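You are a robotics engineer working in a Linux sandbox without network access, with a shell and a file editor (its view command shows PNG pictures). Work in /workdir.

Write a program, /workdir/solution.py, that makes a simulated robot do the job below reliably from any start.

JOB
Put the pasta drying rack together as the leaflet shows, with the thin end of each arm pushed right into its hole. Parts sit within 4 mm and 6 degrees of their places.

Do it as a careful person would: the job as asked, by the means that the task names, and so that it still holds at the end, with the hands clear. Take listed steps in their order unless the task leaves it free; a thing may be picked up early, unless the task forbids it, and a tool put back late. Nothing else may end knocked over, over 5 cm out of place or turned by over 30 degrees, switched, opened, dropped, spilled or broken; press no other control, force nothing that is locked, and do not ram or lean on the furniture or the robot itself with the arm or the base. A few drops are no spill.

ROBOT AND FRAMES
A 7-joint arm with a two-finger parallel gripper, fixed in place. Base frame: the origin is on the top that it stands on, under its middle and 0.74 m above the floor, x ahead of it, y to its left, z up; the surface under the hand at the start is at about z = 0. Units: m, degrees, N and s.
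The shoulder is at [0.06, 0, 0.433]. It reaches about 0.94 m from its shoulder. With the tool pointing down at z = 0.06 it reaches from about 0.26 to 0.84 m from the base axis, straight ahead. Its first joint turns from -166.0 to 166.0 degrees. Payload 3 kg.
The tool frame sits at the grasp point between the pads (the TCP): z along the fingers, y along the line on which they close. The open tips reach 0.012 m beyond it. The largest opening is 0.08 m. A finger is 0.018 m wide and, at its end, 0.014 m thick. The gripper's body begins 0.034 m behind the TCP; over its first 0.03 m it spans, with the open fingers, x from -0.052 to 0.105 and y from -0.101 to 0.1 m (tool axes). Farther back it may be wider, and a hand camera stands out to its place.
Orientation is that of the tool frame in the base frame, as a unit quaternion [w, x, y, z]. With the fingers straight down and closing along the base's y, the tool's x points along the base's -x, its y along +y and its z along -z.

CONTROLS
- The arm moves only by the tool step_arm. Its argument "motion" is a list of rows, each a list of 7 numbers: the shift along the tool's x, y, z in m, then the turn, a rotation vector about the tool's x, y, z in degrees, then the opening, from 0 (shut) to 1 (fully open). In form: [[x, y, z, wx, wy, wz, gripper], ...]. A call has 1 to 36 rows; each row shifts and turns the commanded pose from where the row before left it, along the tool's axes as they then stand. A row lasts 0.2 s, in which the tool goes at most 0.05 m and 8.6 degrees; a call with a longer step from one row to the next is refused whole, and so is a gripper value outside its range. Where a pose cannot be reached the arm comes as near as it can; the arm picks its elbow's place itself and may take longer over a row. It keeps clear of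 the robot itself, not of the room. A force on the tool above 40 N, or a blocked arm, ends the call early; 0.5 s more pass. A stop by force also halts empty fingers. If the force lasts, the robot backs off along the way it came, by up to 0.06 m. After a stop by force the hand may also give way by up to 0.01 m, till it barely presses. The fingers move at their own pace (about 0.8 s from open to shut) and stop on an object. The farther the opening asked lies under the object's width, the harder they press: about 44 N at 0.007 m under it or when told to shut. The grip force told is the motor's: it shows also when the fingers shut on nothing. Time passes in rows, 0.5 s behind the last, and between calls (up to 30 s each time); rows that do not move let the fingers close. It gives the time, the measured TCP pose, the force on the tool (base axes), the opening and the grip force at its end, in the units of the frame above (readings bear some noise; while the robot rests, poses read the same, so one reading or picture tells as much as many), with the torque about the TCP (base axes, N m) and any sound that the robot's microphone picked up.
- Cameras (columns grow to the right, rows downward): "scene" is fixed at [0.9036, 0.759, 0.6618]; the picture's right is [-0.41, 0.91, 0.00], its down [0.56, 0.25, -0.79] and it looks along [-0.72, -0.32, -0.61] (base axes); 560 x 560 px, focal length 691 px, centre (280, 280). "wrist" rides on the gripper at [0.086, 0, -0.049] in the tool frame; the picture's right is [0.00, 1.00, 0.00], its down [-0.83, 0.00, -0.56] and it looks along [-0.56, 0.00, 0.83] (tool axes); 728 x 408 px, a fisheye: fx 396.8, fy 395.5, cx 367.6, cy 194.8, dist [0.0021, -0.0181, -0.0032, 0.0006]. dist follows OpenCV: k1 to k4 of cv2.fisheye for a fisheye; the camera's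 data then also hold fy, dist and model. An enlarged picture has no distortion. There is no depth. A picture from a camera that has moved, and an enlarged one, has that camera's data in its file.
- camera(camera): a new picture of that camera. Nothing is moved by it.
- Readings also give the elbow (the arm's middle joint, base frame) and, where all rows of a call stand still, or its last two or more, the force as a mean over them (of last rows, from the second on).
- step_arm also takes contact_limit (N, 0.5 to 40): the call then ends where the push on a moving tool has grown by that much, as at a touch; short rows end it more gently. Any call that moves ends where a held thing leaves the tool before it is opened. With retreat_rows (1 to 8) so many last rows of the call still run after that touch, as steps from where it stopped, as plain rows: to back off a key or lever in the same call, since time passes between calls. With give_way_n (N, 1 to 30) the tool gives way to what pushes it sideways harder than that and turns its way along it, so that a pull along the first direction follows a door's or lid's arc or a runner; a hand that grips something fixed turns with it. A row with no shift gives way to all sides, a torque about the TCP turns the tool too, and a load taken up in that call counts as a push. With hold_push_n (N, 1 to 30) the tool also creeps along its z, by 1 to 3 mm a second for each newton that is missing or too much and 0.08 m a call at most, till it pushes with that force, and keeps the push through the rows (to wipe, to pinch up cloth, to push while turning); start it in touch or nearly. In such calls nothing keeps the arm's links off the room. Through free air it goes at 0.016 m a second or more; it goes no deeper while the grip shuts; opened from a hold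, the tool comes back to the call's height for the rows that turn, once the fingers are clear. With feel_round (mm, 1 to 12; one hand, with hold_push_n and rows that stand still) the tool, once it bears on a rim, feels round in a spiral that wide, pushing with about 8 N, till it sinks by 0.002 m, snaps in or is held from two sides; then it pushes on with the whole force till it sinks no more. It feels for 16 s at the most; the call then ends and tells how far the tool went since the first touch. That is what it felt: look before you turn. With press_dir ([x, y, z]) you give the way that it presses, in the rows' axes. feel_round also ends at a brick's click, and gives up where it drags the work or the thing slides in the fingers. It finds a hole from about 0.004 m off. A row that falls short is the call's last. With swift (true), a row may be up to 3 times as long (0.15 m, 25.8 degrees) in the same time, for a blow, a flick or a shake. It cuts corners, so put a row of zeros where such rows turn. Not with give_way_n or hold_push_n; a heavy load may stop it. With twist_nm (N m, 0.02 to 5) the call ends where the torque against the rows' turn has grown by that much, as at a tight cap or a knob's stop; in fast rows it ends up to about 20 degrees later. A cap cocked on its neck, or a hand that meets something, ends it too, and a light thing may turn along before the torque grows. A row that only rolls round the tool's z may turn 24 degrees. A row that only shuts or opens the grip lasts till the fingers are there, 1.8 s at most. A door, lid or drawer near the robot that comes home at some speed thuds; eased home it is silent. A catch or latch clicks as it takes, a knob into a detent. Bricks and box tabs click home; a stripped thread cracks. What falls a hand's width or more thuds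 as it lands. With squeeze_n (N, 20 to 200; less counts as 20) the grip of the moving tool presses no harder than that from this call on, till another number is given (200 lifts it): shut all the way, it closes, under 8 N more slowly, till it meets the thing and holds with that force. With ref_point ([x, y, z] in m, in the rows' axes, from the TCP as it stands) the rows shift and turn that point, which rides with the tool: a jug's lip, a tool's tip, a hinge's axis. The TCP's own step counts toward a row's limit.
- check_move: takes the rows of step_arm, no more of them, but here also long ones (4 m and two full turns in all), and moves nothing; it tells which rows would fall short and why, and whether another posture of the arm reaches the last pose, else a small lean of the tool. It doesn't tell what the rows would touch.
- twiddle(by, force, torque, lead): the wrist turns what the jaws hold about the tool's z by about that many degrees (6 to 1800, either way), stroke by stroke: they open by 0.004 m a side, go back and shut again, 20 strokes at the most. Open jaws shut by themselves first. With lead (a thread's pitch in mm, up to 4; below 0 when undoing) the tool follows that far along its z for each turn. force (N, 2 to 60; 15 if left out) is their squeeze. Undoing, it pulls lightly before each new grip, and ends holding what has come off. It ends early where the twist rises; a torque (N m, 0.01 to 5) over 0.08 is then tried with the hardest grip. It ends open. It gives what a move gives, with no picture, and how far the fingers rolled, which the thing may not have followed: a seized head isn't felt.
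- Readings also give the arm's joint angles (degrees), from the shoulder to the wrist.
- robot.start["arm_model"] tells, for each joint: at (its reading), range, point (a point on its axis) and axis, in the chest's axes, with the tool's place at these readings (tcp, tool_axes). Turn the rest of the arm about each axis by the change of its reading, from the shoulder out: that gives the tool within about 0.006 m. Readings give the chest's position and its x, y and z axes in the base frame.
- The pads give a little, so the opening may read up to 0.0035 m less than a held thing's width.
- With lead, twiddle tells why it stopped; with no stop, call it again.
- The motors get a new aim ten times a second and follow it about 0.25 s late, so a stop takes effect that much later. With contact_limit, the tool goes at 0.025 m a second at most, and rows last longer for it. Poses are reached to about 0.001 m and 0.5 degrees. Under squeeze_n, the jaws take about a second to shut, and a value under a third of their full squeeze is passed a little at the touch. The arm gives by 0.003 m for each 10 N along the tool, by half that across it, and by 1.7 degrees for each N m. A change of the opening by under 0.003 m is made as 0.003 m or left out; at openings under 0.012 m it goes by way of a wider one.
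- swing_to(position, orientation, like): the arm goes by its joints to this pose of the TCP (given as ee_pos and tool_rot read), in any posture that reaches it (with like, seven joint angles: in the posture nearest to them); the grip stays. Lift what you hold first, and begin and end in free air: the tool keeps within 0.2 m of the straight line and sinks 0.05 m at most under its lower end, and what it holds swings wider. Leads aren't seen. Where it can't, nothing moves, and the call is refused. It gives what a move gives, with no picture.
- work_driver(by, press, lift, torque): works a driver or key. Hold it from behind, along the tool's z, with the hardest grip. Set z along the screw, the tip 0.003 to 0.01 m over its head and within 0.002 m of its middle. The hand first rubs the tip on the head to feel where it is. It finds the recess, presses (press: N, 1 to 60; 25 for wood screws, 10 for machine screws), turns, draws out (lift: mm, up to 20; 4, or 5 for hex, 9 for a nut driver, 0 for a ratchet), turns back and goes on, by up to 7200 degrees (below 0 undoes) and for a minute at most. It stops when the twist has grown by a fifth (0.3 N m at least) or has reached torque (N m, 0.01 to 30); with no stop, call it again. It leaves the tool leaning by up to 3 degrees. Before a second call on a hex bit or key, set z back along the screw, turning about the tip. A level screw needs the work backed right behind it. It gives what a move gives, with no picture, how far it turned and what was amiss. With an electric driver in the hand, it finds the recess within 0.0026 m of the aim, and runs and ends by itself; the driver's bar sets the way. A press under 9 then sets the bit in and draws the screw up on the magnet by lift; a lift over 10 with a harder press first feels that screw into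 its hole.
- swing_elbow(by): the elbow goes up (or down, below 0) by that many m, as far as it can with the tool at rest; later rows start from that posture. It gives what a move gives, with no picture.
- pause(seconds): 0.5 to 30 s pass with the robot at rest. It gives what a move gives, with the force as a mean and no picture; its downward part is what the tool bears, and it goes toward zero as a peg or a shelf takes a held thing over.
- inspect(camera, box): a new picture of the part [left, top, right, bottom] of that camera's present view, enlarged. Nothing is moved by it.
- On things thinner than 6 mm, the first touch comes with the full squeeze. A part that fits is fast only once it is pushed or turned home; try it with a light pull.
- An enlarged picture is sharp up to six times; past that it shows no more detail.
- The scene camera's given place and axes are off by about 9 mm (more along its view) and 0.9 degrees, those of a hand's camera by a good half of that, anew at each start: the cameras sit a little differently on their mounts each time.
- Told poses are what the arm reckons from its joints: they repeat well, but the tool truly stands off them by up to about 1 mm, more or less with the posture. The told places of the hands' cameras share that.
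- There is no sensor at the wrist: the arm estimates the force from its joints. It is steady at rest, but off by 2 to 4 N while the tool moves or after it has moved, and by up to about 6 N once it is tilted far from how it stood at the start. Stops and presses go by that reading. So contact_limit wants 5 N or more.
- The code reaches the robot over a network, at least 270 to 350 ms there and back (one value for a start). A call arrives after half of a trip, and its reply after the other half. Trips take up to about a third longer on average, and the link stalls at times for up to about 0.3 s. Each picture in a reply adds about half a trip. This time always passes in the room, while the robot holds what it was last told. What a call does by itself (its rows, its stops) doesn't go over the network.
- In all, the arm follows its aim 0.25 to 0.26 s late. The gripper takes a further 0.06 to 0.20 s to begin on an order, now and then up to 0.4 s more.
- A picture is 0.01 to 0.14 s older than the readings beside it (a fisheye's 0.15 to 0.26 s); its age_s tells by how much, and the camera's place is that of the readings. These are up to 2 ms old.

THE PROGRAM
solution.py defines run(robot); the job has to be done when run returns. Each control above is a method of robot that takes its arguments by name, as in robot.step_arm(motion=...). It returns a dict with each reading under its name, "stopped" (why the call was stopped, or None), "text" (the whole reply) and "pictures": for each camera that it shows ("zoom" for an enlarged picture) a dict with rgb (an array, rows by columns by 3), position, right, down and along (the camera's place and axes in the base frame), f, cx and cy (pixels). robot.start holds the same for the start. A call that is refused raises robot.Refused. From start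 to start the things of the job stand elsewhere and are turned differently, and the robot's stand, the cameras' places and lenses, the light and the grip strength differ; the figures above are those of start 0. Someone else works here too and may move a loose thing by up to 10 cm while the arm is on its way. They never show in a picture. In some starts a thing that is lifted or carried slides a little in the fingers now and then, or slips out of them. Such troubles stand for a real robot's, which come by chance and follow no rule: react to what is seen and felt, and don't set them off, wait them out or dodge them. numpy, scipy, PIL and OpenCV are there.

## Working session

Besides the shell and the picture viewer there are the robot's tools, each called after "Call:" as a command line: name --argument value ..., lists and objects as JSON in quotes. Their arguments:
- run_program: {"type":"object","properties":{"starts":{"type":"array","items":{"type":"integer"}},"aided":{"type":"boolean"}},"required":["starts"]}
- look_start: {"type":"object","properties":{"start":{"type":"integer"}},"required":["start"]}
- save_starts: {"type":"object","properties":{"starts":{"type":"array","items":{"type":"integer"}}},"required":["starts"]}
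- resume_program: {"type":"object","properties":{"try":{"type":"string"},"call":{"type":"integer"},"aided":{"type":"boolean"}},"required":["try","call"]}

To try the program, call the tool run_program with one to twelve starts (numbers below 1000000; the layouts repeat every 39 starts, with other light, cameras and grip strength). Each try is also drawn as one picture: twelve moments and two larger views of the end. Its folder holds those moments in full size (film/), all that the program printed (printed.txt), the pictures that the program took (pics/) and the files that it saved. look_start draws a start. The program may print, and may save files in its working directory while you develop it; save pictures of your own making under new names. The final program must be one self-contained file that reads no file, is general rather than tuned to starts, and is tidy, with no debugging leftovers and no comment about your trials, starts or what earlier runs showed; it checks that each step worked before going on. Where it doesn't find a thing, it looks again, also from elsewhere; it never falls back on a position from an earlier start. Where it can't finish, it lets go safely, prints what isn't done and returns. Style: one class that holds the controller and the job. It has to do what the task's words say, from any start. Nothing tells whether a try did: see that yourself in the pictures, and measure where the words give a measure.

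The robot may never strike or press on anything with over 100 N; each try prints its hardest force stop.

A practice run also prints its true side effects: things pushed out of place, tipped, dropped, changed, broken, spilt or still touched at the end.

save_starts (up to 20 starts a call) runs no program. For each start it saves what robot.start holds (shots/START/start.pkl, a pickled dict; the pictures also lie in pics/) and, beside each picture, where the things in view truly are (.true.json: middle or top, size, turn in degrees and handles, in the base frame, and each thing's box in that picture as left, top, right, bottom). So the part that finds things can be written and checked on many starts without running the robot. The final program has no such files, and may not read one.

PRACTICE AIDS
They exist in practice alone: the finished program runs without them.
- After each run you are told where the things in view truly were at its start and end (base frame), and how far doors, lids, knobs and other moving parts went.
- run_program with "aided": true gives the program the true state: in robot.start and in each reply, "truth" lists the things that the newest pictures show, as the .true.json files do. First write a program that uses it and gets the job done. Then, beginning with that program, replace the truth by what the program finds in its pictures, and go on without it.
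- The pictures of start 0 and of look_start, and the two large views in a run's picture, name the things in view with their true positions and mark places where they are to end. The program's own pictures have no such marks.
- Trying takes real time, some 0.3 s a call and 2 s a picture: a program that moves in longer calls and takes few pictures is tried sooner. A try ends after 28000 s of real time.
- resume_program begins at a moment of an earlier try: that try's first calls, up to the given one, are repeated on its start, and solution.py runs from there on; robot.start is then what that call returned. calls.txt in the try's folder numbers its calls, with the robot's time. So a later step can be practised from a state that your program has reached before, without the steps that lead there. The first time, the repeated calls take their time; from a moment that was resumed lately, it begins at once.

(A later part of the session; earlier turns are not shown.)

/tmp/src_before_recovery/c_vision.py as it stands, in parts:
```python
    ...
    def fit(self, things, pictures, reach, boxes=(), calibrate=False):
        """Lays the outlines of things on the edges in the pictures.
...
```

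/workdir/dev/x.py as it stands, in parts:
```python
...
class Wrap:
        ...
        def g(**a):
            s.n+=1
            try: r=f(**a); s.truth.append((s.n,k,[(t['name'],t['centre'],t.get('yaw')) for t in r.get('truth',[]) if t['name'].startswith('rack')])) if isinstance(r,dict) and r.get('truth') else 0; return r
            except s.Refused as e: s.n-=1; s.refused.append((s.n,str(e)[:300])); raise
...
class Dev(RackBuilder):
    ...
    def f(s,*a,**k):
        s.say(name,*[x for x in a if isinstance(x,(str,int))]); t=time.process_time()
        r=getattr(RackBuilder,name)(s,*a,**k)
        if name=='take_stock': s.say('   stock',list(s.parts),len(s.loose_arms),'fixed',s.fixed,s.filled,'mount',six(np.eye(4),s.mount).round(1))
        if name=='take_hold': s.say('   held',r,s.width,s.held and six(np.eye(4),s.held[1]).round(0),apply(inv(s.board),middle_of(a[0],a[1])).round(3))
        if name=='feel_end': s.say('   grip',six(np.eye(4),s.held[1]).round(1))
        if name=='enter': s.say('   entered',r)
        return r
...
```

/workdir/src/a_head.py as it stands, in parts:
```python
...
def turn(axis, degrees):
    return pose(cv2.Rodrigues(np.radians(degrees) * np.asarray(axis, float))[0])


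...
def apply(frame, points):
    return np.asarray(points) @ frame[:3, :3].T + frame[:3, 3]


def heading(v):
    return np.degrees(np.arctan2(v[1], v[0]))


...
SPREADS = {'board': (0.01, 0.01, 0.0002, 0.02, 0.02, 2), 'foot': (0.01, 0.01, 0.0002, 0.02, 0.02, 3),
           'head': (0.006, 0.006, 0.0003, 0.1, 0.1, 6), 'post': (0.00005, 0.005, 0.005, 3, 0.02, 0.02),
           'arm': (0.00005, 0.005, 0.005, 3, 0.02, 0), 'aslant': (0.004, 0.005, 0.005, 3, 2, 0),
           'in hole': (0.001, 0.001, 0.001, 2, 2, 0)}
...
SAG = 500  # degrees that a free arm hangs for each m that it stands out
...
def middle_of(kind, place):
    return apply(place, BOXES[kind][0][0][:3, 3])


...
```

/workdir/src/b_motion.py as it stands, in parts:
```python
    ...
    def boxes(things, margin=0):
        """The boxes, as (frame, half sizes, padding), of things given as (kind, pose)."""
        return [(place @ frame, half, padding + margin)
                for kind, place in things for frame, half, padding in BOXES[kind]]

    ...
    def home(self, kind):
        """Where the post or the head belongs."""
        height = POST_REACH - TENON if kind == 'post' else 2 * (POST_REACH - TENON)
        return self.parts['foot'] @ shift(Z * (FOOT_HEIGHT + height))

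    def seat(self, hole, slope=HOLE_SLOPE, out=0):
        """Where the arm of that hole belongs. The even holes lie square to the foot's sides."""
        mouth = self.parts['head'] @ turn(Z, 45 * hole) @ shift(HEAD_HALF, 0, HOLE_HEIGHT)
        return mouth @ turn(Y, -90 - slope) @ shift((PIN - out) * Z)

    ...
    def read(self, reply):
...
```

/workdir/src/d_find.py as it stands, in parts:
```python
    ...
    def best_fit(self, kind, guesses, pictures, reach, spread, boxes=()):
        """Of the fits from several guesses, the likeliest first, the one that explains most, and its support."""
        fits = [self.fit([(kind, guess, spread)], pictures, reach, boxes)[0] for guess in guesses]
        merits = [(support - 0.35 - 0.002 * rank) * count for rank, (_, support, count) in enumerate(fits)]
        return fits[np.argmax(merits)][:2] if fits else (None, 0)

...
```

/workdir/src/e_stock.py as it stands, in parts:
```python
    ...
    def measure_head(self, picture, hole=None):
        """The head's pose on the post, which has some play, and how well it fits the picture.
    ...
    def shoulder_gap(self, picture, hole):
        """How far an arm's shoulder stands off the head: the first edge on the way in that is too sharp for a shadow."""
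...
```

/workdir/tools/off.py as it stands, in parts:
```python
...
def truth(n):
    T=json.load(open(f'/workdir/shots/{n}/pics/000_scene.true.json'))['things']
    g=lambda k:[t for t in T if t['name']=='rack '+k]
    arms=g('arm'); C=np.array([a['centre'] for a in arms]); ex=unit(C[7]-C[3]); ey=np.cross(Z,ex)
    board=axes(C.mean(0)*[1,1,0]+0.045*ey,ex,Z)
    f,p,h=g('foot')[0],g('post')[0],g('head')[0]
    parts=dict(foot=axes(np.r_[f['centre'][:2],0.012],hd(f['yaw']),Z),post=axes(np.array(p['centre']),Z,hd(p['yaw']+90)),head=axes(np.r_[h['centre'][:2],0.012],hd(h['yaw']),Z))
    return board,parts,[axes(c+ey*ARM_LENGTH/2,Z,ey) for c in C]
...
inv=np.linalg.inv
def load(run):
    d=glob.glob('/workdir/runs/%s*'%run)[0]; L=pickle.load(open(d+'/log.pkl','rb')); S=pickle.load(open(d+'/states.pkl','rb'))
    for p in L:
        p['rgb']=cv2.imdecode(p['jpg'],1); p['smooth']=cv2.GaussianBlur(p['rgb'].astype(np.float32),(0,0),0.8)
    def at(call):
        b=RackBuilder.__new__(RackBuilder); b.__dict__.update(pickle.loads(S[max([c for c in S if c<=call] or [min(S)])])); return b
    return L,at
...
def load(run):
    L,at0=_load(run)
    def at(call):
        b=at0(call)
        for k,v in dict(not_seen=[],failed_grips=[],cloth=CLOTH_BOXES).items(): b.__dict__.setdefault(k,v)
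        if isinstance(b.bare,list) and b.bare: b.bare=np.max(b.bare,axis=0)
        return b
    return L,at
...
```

View /workdir/out/a.png

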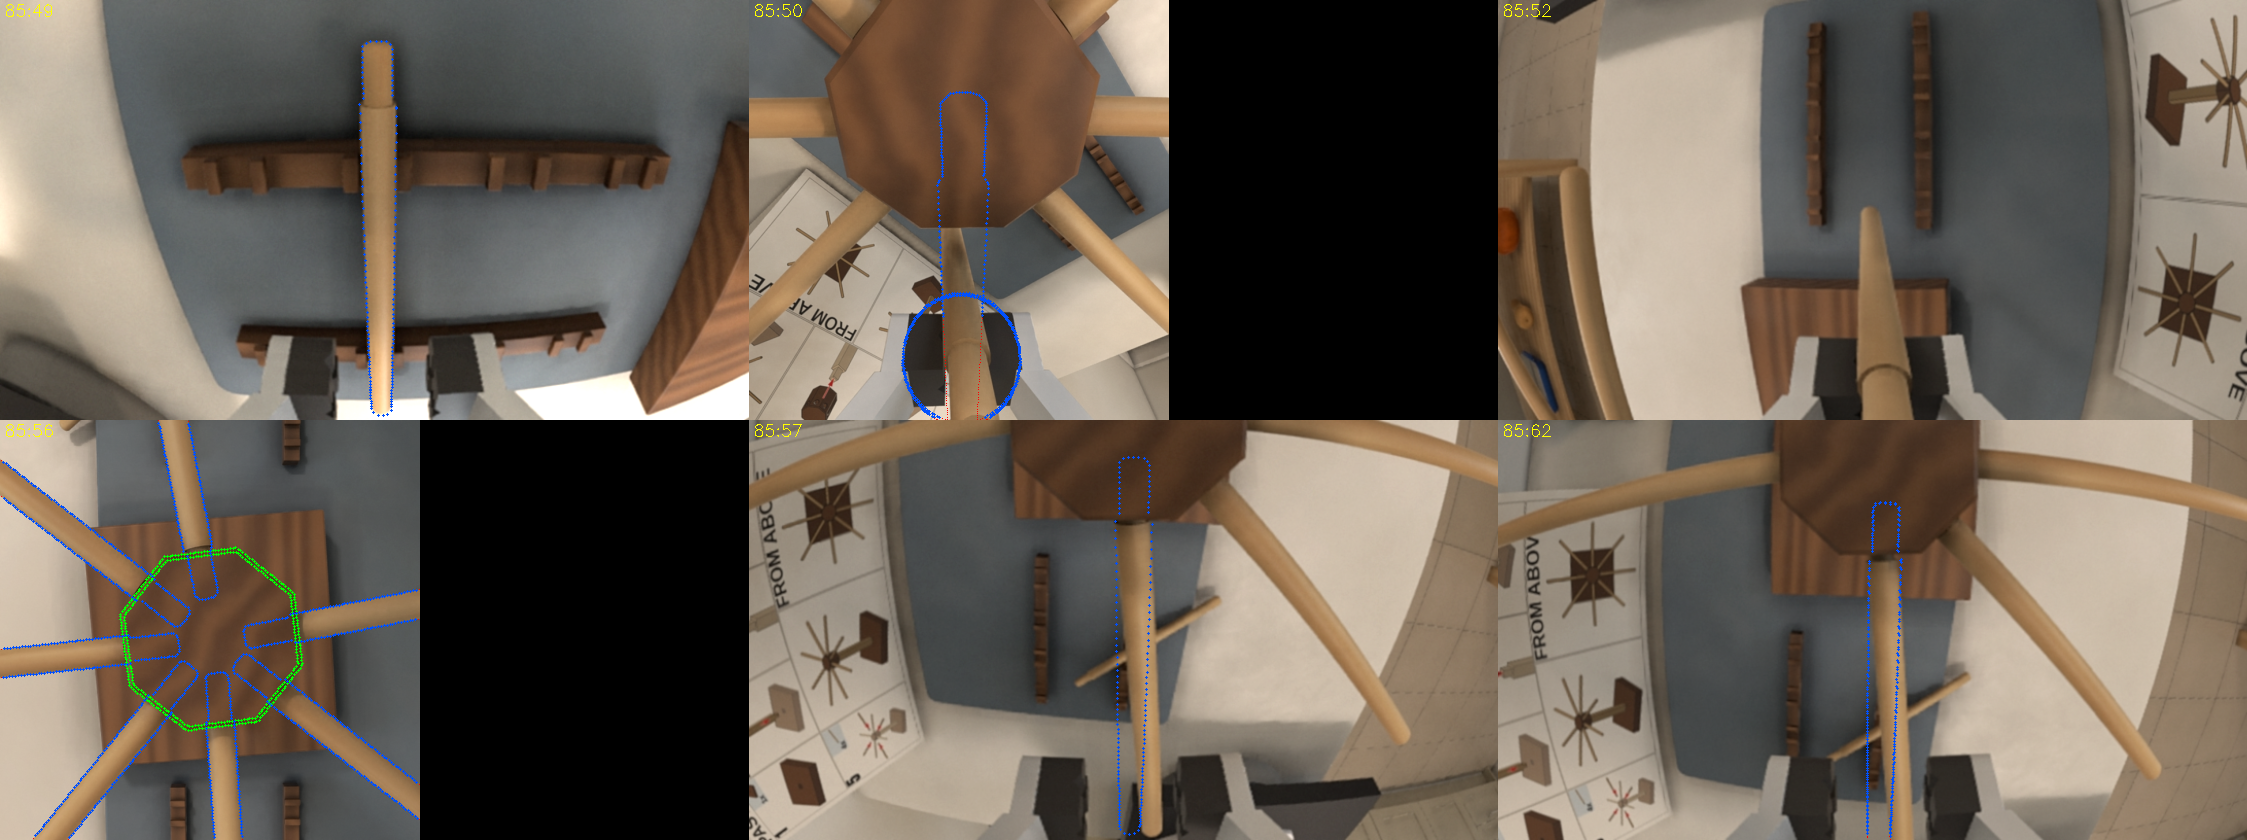

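```bash
cd /workdir; cat > tools/yaw.py <<'E'
exec(open('/workdir/tools/off.py').read())
import re
def armyaw(b,p,h):
    out=b.shoulder_gap(p,h); g=b.seat(h,-SAG*out,out)
    a,s=b.best_fit('arm',[g@turn(X,y) for y in(0,2,-2)],[p],0.002,SPREADS['in hole'],b.boxes([('head',b.parts['head'])],0.0005))
    a,s,_=b.fit([('arm',a,SPREADS['in hole'])],[p],0.0006,b.boxes([('head',b.parts['head'])],0.0005))[0]
    return apply(inv(b.seat(h,0)),middle_of('arm',a))*1e3,s
for run in sorted(sum([glob.glob('runs/%s*'%a) for a in sys.argv[1:]],[])):
    L,at=load(run[5:]); T=open(run+'/trace.txt').read().splitlines(); rel={}
    for i,l in enumerate(T):
        m=re.match(r'\[(\d+) \d+s p(\d+)\]    arm (\d) out',l)
        if m and 'measure_head' in T[i-1] and 'depth' in T[i-2]:
            call,pic,h=map(int,m.groups()); b=at(call); p=L[pic-1]; tw=heading((inv(b.home('head'))@b.parts['head'])[:3,0]); rel[h]='%d:%+.1f(%+.1f>%+.1f)'%(h,armyaw(b,p,h)[0][1],tw0 if (tw0:=heading((inv(at(call-1).home('head'))@at(call-1).parts['head'])[:3,0])) else 0,tw)
    print(run[5:],*rel.values())
    b=at(10**6); p=L[-1]; b.parts['head']=b.measure_head(p)[0]
    tr=pickle.load(open(run+'/truth.pkl','rb'))[-1][2]; hc=np.array([t[1] for t in tr if t[0]=='rack head'][0]); A=[np.array(t[1])-hc for t in tr if t[0]=='rack arm']
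    tw=heading((inv(b.home('head'))@b.parts['head'])[:3,0]); fy=[t[2] for t in tr if t[0]=='rack foot'][0]; s='   end twist %.1f '%tw
    for h in rel:
        S=b.seat(h,0); v=max(A,key=lambda v:-v@S[:3,2]); s+=' %d:%+.1f/%+.1f'%(h,armyaw(b,p,h)[0][1],v@S[:3,1]*1e3)
    print(s)
E
python tools/yaw.py 034
```

```text
034_start43 6:+0.3(-0.1>-0.1) 0:-1.6(-0.1>+0.1) 2:+0.0(+0.1>+0.1) 4:+0.4(+0.1>+0.0) 1:+0.6(+0.0>-0.1) 3:+0.1(-0.1>+0.4) 5:-1.0(+0.4>+0.4) 7:+0.1(+0.4>+0.2)
   end twist 0.2  6:+1.1/+1.3 0:-1.6/-0.8 2:-0.8/-0.5 4:-0.4/-0.8 1:+0.9/+1.4 3:-0.7/-0.5 5:-2.8/-3.6 7:+0.1/-0.0
034_start48 2:+0.6(+0.1>+0.0) 4:-0.6(+0.0>+0.2) 6:-0.4(+0.2>+0.2) 0:+0.7(+0.2>+0.1) 1:-0.3(+0.1>-0.1) 5:+1.1(-0.1>-0.1) 3:+0.1(-0.1>+0.1) 7:+0.1(+0.1>+0.1)
   end twist 0.1  2:+0.1/+0.2 4:-2.1/-2.7 6:-0.7/-0.6 0:+1.2/+1.0 1:-0.2/-0.4 5:+1.6/+1.4 3:-0.1/-0.5 7:-0.0/+0.5
034_start76 2:+0.2(-0.1>-0.1) 6:-0.9(-0.1>-0.0) 0:-0.5(-0.0>-0.0) 4:+0.4(-0.0>-0.1) 1:-0.4(-0.1>-0.1) 5:+0.2(-0.1>+0.1) 7:+0.3(+0.1>-0.4) 3:+0.0(-0.4>+0.1)
   end twist 0.1  2:+0.1/-0.0 6:-1.4/-0.6 0:-1.0/-1.4 4:-3.4/-2.7 1:+1.1/+0.5 5:-1.4/-0.3 7:+0.2/+0.7 3:-0.1/+0.6
034_start77 2:-0.3(-0.0>+0.2) 6:-0.2(+0.2>+0.5) 0:-0.3(+0.1>-0.1) 4:-0.3(-0.1>+0.3) 1:+0.2(+0.3>+0.2) 3:-0.3(+0.2>+0.7) 7:-0.8(+0.7>+0.3) 5:+0.4(+0.3>+0.2)
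   end twist 0.2  2:-1.4/-1.3 6:+1.3/+0.7 0:-0.4/-0.3 4:-0.5/-1.3 1:-0.4/-0.4 3:-1.3/-1.2 7:-0.3/-0.5 5:+0.3/-0.5
034_start78 2:+0.1(-0.1>+0.0) 4:-0.2(+0.0>+0.3) 6:-0.5(+0.3>+0.0) 0:+0.4(+0.0>-0.1) 3:-1.9(+0.1>+1.0) 5:-1.0(+1.0>+1.3) 1:-0.2(+1.3>+0.0) 7:-0.4(+0.0>+0.0)
   end twist -0.1  2:+0.4/+0.3 4:-1.2/-1.9 6:-1.3/-1.3 0:+0.6/+1.0 3:-1.5/-1.2 5:-0.1/-0.3 1:+0.4/+0.9 7:-0.4/-0.2
034_start79 2:+0.8(-0.3>-0.3) 6:+0.2(-0.3>-0.2) 4:-0.1(-0.2>-0.1) 0:-0.5(-0.1>-0.3) 5:+1.1(-0.3>-0.1) 3:+0.4(-0.1>-0.5) 1:+0.6(-0.5>-0.7) 7:+0.2(-0.7>-0.3)
   end twist -0.3  2:+1.1/+2.2 6:-0.9/-1.0 4:-0.3/+0.1 0:-0.8/+0.1 5:+0.9/+1.5 3:+1.0/+2.3 1:+1.2/+2.3 7:+0.3/+0.8
034_start80 2:+0.5(-0.0>-0.2) 6:+0.2(-0.2>-0.3) 0:-0.3(-0.3>-0.2) 4:-0.6(-0.2>-0.1) 1:-0.1(-0.1>+0.0) 3:+0.4(+0.0>+0.3) 7:-0.1(+0.3>-0.3) 5:+0.5(-0.3>-0.2)
   end twist -0.3  2:-0.6/-0.7 6:+0.3/+0.3 0:+0.8/+1.3 4:-1.2/-1.7 1:+0.6/+0.9 3:-1.4/-1.3 7:+1.4/+2.3 5:+0.1/+0.2
034_start81 2:+1.4(-0.2>-0.1) 4:-0.4(-0.1>+0.1) 6:-0.8(+0.1>-0.0) 0:-0.5(-0.0>-0.1) 7:+0.4(-0.1>-0.3) 1:+0.5(-0.3>+0.2) 5:-0.3(+0.2>-0.1) 3:+0.0(-0.1>-0.2)
   end twist -0.2  2:+0.2/-0.1 4:-0.5/-0.1 6:-0.7/-0.1 0:-1.2/-1.1 7:+0.7/+0.3 1:-0.9/-0.4 5:+0.4/+1.1 3:+0.0/+0.4
034_start82 6:-0.3(+0.5>+0.1) 0:-2.3(+0.1>+0.8) 2:-0.8(+0.8>+0.4) 4:-0.6(+0.4>-0.1) 1:-0.5(-0.1>+0.1) 3:-0.2(+0.1>+0.2) 5:-0.4(+0.2>+0.2) 7:-0.1(+0.2>+0.1)
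   end twist 0.0  6:+1.5/+0.6 0:-2.1/-2.3 2:-1.1/-1.5 4:-0.9/-1.5 1:-0.0/-0.6 3:-0.3/-1.2 5:-0.7/-2.0 7:+0.1/-0.5
034_start83 6:+1.3(+0.1>-0.1) 4:+1.0(-0.1>+0.2) 2:+1.1(+0.2>-0.7) 0:+0.2(-0.7>+0.1) 7:+0.2(+0.1>+0.0) 1:-1.0(+0.1>+0.8) 5:-0.7(+0.8>+0.1) 3:+0.2(+0.1>-0.2)
   end twist -0.2  6:+2.1/+2.0 4:+1.8/+2.0 2:+1.1/+2.0 0:-0.0/-0.0 7:+0.8/+0.4 1:-1.9/-1.8 5:-1.3/-1.1 3:+0.1/+0.3
034_start84 2:+1.0(+0.0>-0.1) 4:-0.4(-0.1>+0.2) 6:-0.3(+0.2>-0.0) 0:-0.4(-0.0>-0.2) 1:+0.5(-0.2>-0.0) 3:+0.2(+0.1>+0.4) 5:+0.3(+0.4>+0.6) 7:+0.1(+0.6>+0.0)
   end twist -0.0  2:-2.3/-2.7 4:-0.7/+0.1 6:+1.7/+2.1 0:-1.7/-1.3 1:-1.9/-1.2 3:-0.5/-0.2 5:+0.4/+0.8 7:-0.1/+0.7
034_start85 2:+0.7(+0.2>+0.0) 4:-0.8(+0.0>+0.4) 6:-1.6(+0.4>+0.8) 0:-1.0(+0.8>+0.2) 1:+0.3(+0.2>-0.3) 5:+0.4(-0.3>-0.3) 7:-0.7(-0.3>+0.3)
   end twist 2.7  2:+5.3/+6.1 4:+4.8/+23.8 6:-0.9/-1.1 0:+0.0/-3.9 1:+0.0/+1.1 5:+1.2/-136.7 7:+0.0/-1.8
```

```bash
cd /workdir; f(){ awk -F'[][ ]' -v a=$2 -v b=$3 '$2>=a && $2<=b' runs/034_start$1/trace.txt | grep -v "take_stock arm\|  arm [0-7] out" | cut -c1-190; echo; }; f 83 200 213;  f 83 236 246; f 83 268 275 | head -14; sed -n 240,245p runs/034_start83/calls.txt; f 80 224 232; f 78 155 165
```

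```text
[201 541s p41]    fit measure_load arm 0.98 [ 1.6  0.1 -0.1 -0.   1.8 -0. ]
[201 541s p41]    fit measure_head head 0.89 [ 0.  0.  0.  0. -0.  0.]
[201 541s p41] enter 7 0 0
[204 550s p42]    fit measure_head head 1.79 [ 0. -0. -0. -0. -0. -0.]
[204 550s p42]    depth 6.5 tip vs rest [ -0.    0.  -10.5]
[204 550s p42]    entered True
[204 550s p42] push_home 7
[206 556s p43]    fit measure_head head 1.71 [-0.   0.   0.1 -0.  -0.   0. ]
[206 556s p43]    depth 16.5 tip vs rest [ 0.5 -0.1  4.9]
[209 561s p44]    fit measure_head head 1.69 [ 0. -0.  0. -0. -0.  0.]
[209 561s p44]    plan [ 0.09 -0.29]>5 [-0.23 -0.34]>1 [-0.18 -0.3 ]>3
[209 561s p44] take_hold arm
[213 574s p45]    fit look_closely arm 0.00 [ 0. 10.  0.  0. -0. -0.]
[213 574s p45]    fit look_closely arm 0.00 [ 0. 10.  0.  0. -0. -0.]
[213 574s p45] SETBACK The arm isn't where it was.
[213 574s p45] take_stock

[236 664s p51] set_aside
[240 675s p52]    fit measure_load arm 0.94 [ 0.5 -0.   0.6  0.1 -0.  -0. ]
[243 682s p52]    stop stopped in row 1: the force on the tool passed its limit at 40 N (the  z 13.6 F [-2.1, 1.1, 4.4] w 0.0216 
[244 684s p52]    plan [-0.22 -0.34]>3 [-0.18 -0.3 ]>1 [-0.18 -0.25]>5
[244 684s p52] take_hold arm
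[246 688s p53]    fit look_closely arm 0.79 [-0.   0.4 -0.2  0.7  0.   0. ]
[246 688s p53]    fit look_closely arm 0.89 [  -0.    -0.1 -169.7  180.     0.     0. ]
[246 688s p53]    held True 0.0216 None [-0.23 -0.34  0.01]
[246 688s p53]    plan [-0.18 -0.3 ]>1 [-0.18 -0.25]>3 [-0.22 -0.34]>5
[246 688s p53] take_hold arm

[270 756s p59]    fit look_closely arm 0.86 [-0.2 -0.9 -1.6  0.1  0.  -0. ]
[270 756s p59]    fit look_closely arm 0.86 [-0. -0. -0. -0.  0. -0.]
[273 766s p59]    held True 0.0086 [66.  0. 13.  0. 86.  0.] [-0.18 -0.25  0.01]
[274 768s p59] mount_arm
[275 772s p59]    refusedswing [  -7.   18.  -54.  136. -143.  -21.  -69.] [ -53.   27.   29.  132.  -84.   26. -134.] [ 0.3  -0.33  0.23] [ 0.55 -0.2   0.17]
[275 772s p59]    refusedswing [  -7.   18.  -54.  136. -143.  -21.  -69.] [ -99.   36.  113.  127.  -26.   74. -199.] [ 0.3  -0.33  0.23] [0.52 0.05 0.45]
[275 772s p59]    refusedswing [  -7.   18.  -54.  136. -143.  -21.  -69.] [  38.   -3.  -60.  143.  -80.   12. -133.] [ 0.3  -0.33  0.23] [ 0.56 -0.16  0.33]
[275 772s p59]    refusedswing [  -7.   18.  -54.  136. -143.  -21.  -69.] [  84.  -23.  -67.  150.  -17.   46. -196.] [ 0.3  -0.33  0.23] [0.44 0.15 0.3 ]
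[275 772s p59]    refusedswing [  -7.   18.  -54.  136. -143.  -21.  -69.] [  37.   -2.  -59.  143.  -79.   12. -134.] [ 0.3  -0.33  0.23] [ 0.56 -0.16  0.33]
[275 772s p59]    refusedswing [  -7.   18.  -54.  136. -143.  -21.  -69.] [  82.  -21.  -64.  150.  -15.   46. -198.] [ 0.3  -0.33  0.23] [0.44 0.15 0.3 ]
[275 772s p59]    refusedswing [  -7.   18.  -54.  136. -143.  -21.  -69.] [  6.   9. -35. 135. -91.   7. -86.] [ 0.3  -0.33  0.23] [ 0.57 -0.22  0.3 ]
[275 772s p59]    refusedswing [  -7.   18.  -54.  136. -143.  -21.  -69.] [  20.    1.  -16.  133.  -40.   35. -103.] [ 0.3  -0.33  0.23] [0.61 0.01 0.36]
[275 772s p59]    refusedswing [  -7.   18.  -54.  136. -143.  -21.  -69.] [-20.   0.   6. 142. -60.  10. -97.] [ 0.3  -0.33  0.23] [ 0.59 -0.09  0.34]
[275 772s p59]    refusedswing [  -7.   18.  -54.  136. -143.  -21.  -69.] [ -33.  -17.   67.  147.   23.   42. -125.] [ 0.3  -0.33  0.23] [0.43 0.23 0.3 ]
240 675.5 s camera
241 677.4 s step_arm
242 680.4 s step_arm
243 681.6 s step_arm
244 683.5 s step_arm
245 688.2 s swing_to
[226 612s p55]    held True 0.009 [ 64.   0.  -8.   0. 100.   0.] [-0.23 -0.05  0.03]
[227 613s p55] mount_arm
[231 624s p56]    fit measure_load arm 0.28 [ 4.9  0.2  1.  -0.1 -5.7  0. ]
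[231 624s p56]    fit measure_load arm 0.98 [11.7  0.3 -2.3 -0.2 11.2  0. ]
[231 624s p56] mount_arm
[231 624s p56] SETBACK The arm can't be brought to a hole.
[231 624s p56] take_stock

[156 396s p34]    fit measure_head head 1.59 [-0.  -0.   0.1 -0.  -0.   0. ]
[156 396s p34]    depth 7.4 tip vs rest [  0.4   0.4 -10.3]
[156 396s p34]    entered True
[156 396s p34] push_home 0
[158 402s p35]    fit measure_head head 1.61 [-0.1  0.   0.1 -0.  -0.  -0. ]
[158 402s p35]    depth 16.7 tip vs rest [1.  0.3 4.6]
[161 407s p36]    fit measure_head head 1.45 [ 0. -0.  0. -0. -0.  0.]
[161 407s p36]    plan [ 0.27 -0.34]>7 [-0.28 -0.05]>3 [-0.23 -0.05]>5 [ 0.13 -0.3 ]>1
[161 407s p36] take_hold arm
[164 420s p37]    fit look_closely arm 0.22 [ -0.  -10.2   1.3   0.6   0.   -0. ]
[164 420s p37]    fit look_closely arm 0.25 [ -3.4 -10.7  -0.3   0.5   0.7   0. ]
[164 420s p37] SETBACK The arm isn't where it was.
[164 420s p37] take_stock
```

```bash
cd /workdir; cat > tools/roll.py <<'E'
exec(open('/workdir/tools/off.py').read())
import re
for run in sorted(sum([glob.glob('runs/%s*'%a) for a in sys.argv[1:]],[])):
    T=open(run+'/trace.txt').read().splitlines(); S=pickle.load(open(run+'/states.pkl','rb')); TR=pickle.load(open(run+'/truth.pkl','rb'))
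    for l in T:
        m=re.match(r'\[(\d+) .*\] set_aside',l)
        if not m: continue
        c=int(m.group(1)); e=min(k for k in S if k>c); st=pickle.loads(S[e]); s0=pickle.loads(S[c])
        if st['held'] or not st['loose_arms'] or s0['held'][0]!='arm': continue
        a=st['loose_arms'][-1]; mid=middle_of('arm',a); out=[]; last=None
        for n,k,t in TR:
            if n>=e-2:
                P=[np.array(x[1]) for x in t if x[0]=='rack arm' and x[1][2]<0.012]
                if not P: continue
                p=min(P,key=lambda p:np.linalg.norm(p-mid)); d=np.round((p-mid)@a[:3,1]*1e3)
                if np.linalg.norm(p-mid)<0.12 and (last is None or abs(d-last)>1): out.append('%d:%+d'%(n-e,d)); last=d
        g=st['tool']; print(run[5:],c,apply(inv(st['board']),mid)[:2].round(2),'dir %.0f'%heading((inv(st['board'])@a)[:3,2]),'roll %.0f'%np.degrees(np.arcsin(g[2,1])),'short %.1f'%(1e3*(inv(s0['held'][1]))[0,3]),*out[:7])
E
python tools/roll.py 034 031 029
```

```text
029_start41 54 [ 0.13 -0.3 ] dir 0 roll -0 short 10.0 -2:+0 -1:-5
029_start47 59 [ 0.14 -0.34] dir 180 roll -0 short 10.2 -2:+0
029_start47 72 [-0.22 -0.25] dir 180 roll 0 short 8.9 -2:+0
029_start52 58 [ 0.09 -0.34] dir -0 roll 0 short 10.1 -2:+0
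029_start52 71 [-0.13 -0.34] dir 180 roll -0 short 10.0 -2:+0
029_start52 85 [-0.23 -0.2 ] dir -0 roll -0 short 8.7 -2:+0
029_start54 54 [ 0.27 -0.29] dir -45 roll 0 short 9.9 -2:-1 135:+64
029_start54 71 [ 0.18 -0.29] dir -45 roll -0 short 8.7 -2:+0
029_start54 86 [ 0.04 -0.29] dir -45 roll -0 short 9.4 -2:+0
029_start55 65 [ 0.27 -0.2 ] dir 180 roll -0 short 9.6 -2:+0
031_start53 64 [ 0.13 -0.29] dir 0 roll -0 short 9.6 -2:+0
031_start53 77 [ 0.13 -0.34] dir 0 roll 0 short 9.8 -2:+0 131:-45
031_start58 67 [ 0.13 -0.3 ] dir -0 roll -0 short 9.8 -2:-1 -1:+4
031_start59 64 [ 0.13 -0.3 ] dir -0 roll 0 short 9.3 -2:-1 142:+45
031_start59 78 [ 0.13 -0.34] dir -0 roll 0 short 9.7 -2:+0
031_start60 147 [ 0.23 -0.34] dir 180 roll -0 short 9.8 -2:+1
031_start60 170 [ 0.05 -0.29] dir -135 roll -0 short 9.7 -2:+0
031_start61 101 [ 0.27 -0.3 ] dir -0 roll 0 short 9.3 -2:+0 -1:+5
031_start62 61 [ 0.13 -0.34] dir -0 roll -0 short 9.5 -2:+0 82:-24
031_start62 95 [-0.  -0.3] dir -0 roll -0 short 9.2 -2:+0 -1:+6
031_start62 169 [-0.22 -0.34] dir 180 roll -0 short 8.4 -2:+0
031_start65 55 [ 0.14 -0.3 ] dir 135 roll -0 short 9.3 -2:+0
031_start65 71 [-0.   -0.34] dir -0 roll -0 short 9.3 -2:+0 136:-44
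031_start65 85 [-0.05 -0.3 ] dir -0 roll 0 short 10.0 -2:+0
031_start65 101 [-0.22 -0.34] dir 180 roll 0 short 9.5 -2:-1 -1:-3 0:-1
031_start66 53 [ 0.13 -0.3 ] dir 0 roll -0 short 9.7 -2:-1 -1:+4
031_start67 72 [ 0.15 -0.04] dir 90 roll 12 short 9.4
031_start67 94 [ 0.27 -0.2 ] dir -0 roll -0 short 8.8 -2:+1
031_start68 81 [ 0.14 -0.3 ] dir 135 roll 0 short 9.6 -2:+0 -1:+4
034_start48 60 [ 0.14 -0.3 ] dir 135 roll -0 short 9.5 -2:+1 -1:-4
034_start76 60 [ 0.13 -0.25] dir 0 roll 0 short 10.2 -2:+0 114:+45
034_start76 176 [ 0.22 -0.3 ] dir 45 roll 0 short 10.3 -2:+0
034_start77 75 [ 0.13 -0.3 ] dir 0 roll -0 short 9.8 -2:+0
034_start78 62 [ 0.13 -0.3 ] dir 0 roll -0 short 9.4 -2:+0 174:+44
034_start78 76 [ 0.27 -0.34] dir 0 roll 0 short 10.8 -2:+0 79:-18 80:-20
034_start78 188 [ 0.13 -0.34] dir 0 roll -0 short 9.2 -2:+0
034_start79 63 [ 0.18 -0.3 ] dir 180 roll 0 short 9.8 -2:+0
034_start80 58 [ 0.13 -0.3 ] dir 0 roll 0 short 9.4 -2:+0 206:+45Traceback (most recent call last):
  File "/workdir/tools/roll.py", line 8, in <module>
    c=int(m.group(1)); e=min(k for k in S if k>c); st=pickle.loads(S[e]); s0=pickle.loads(S[c])
                                                                                          ~^^^
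KeyError: 266
```

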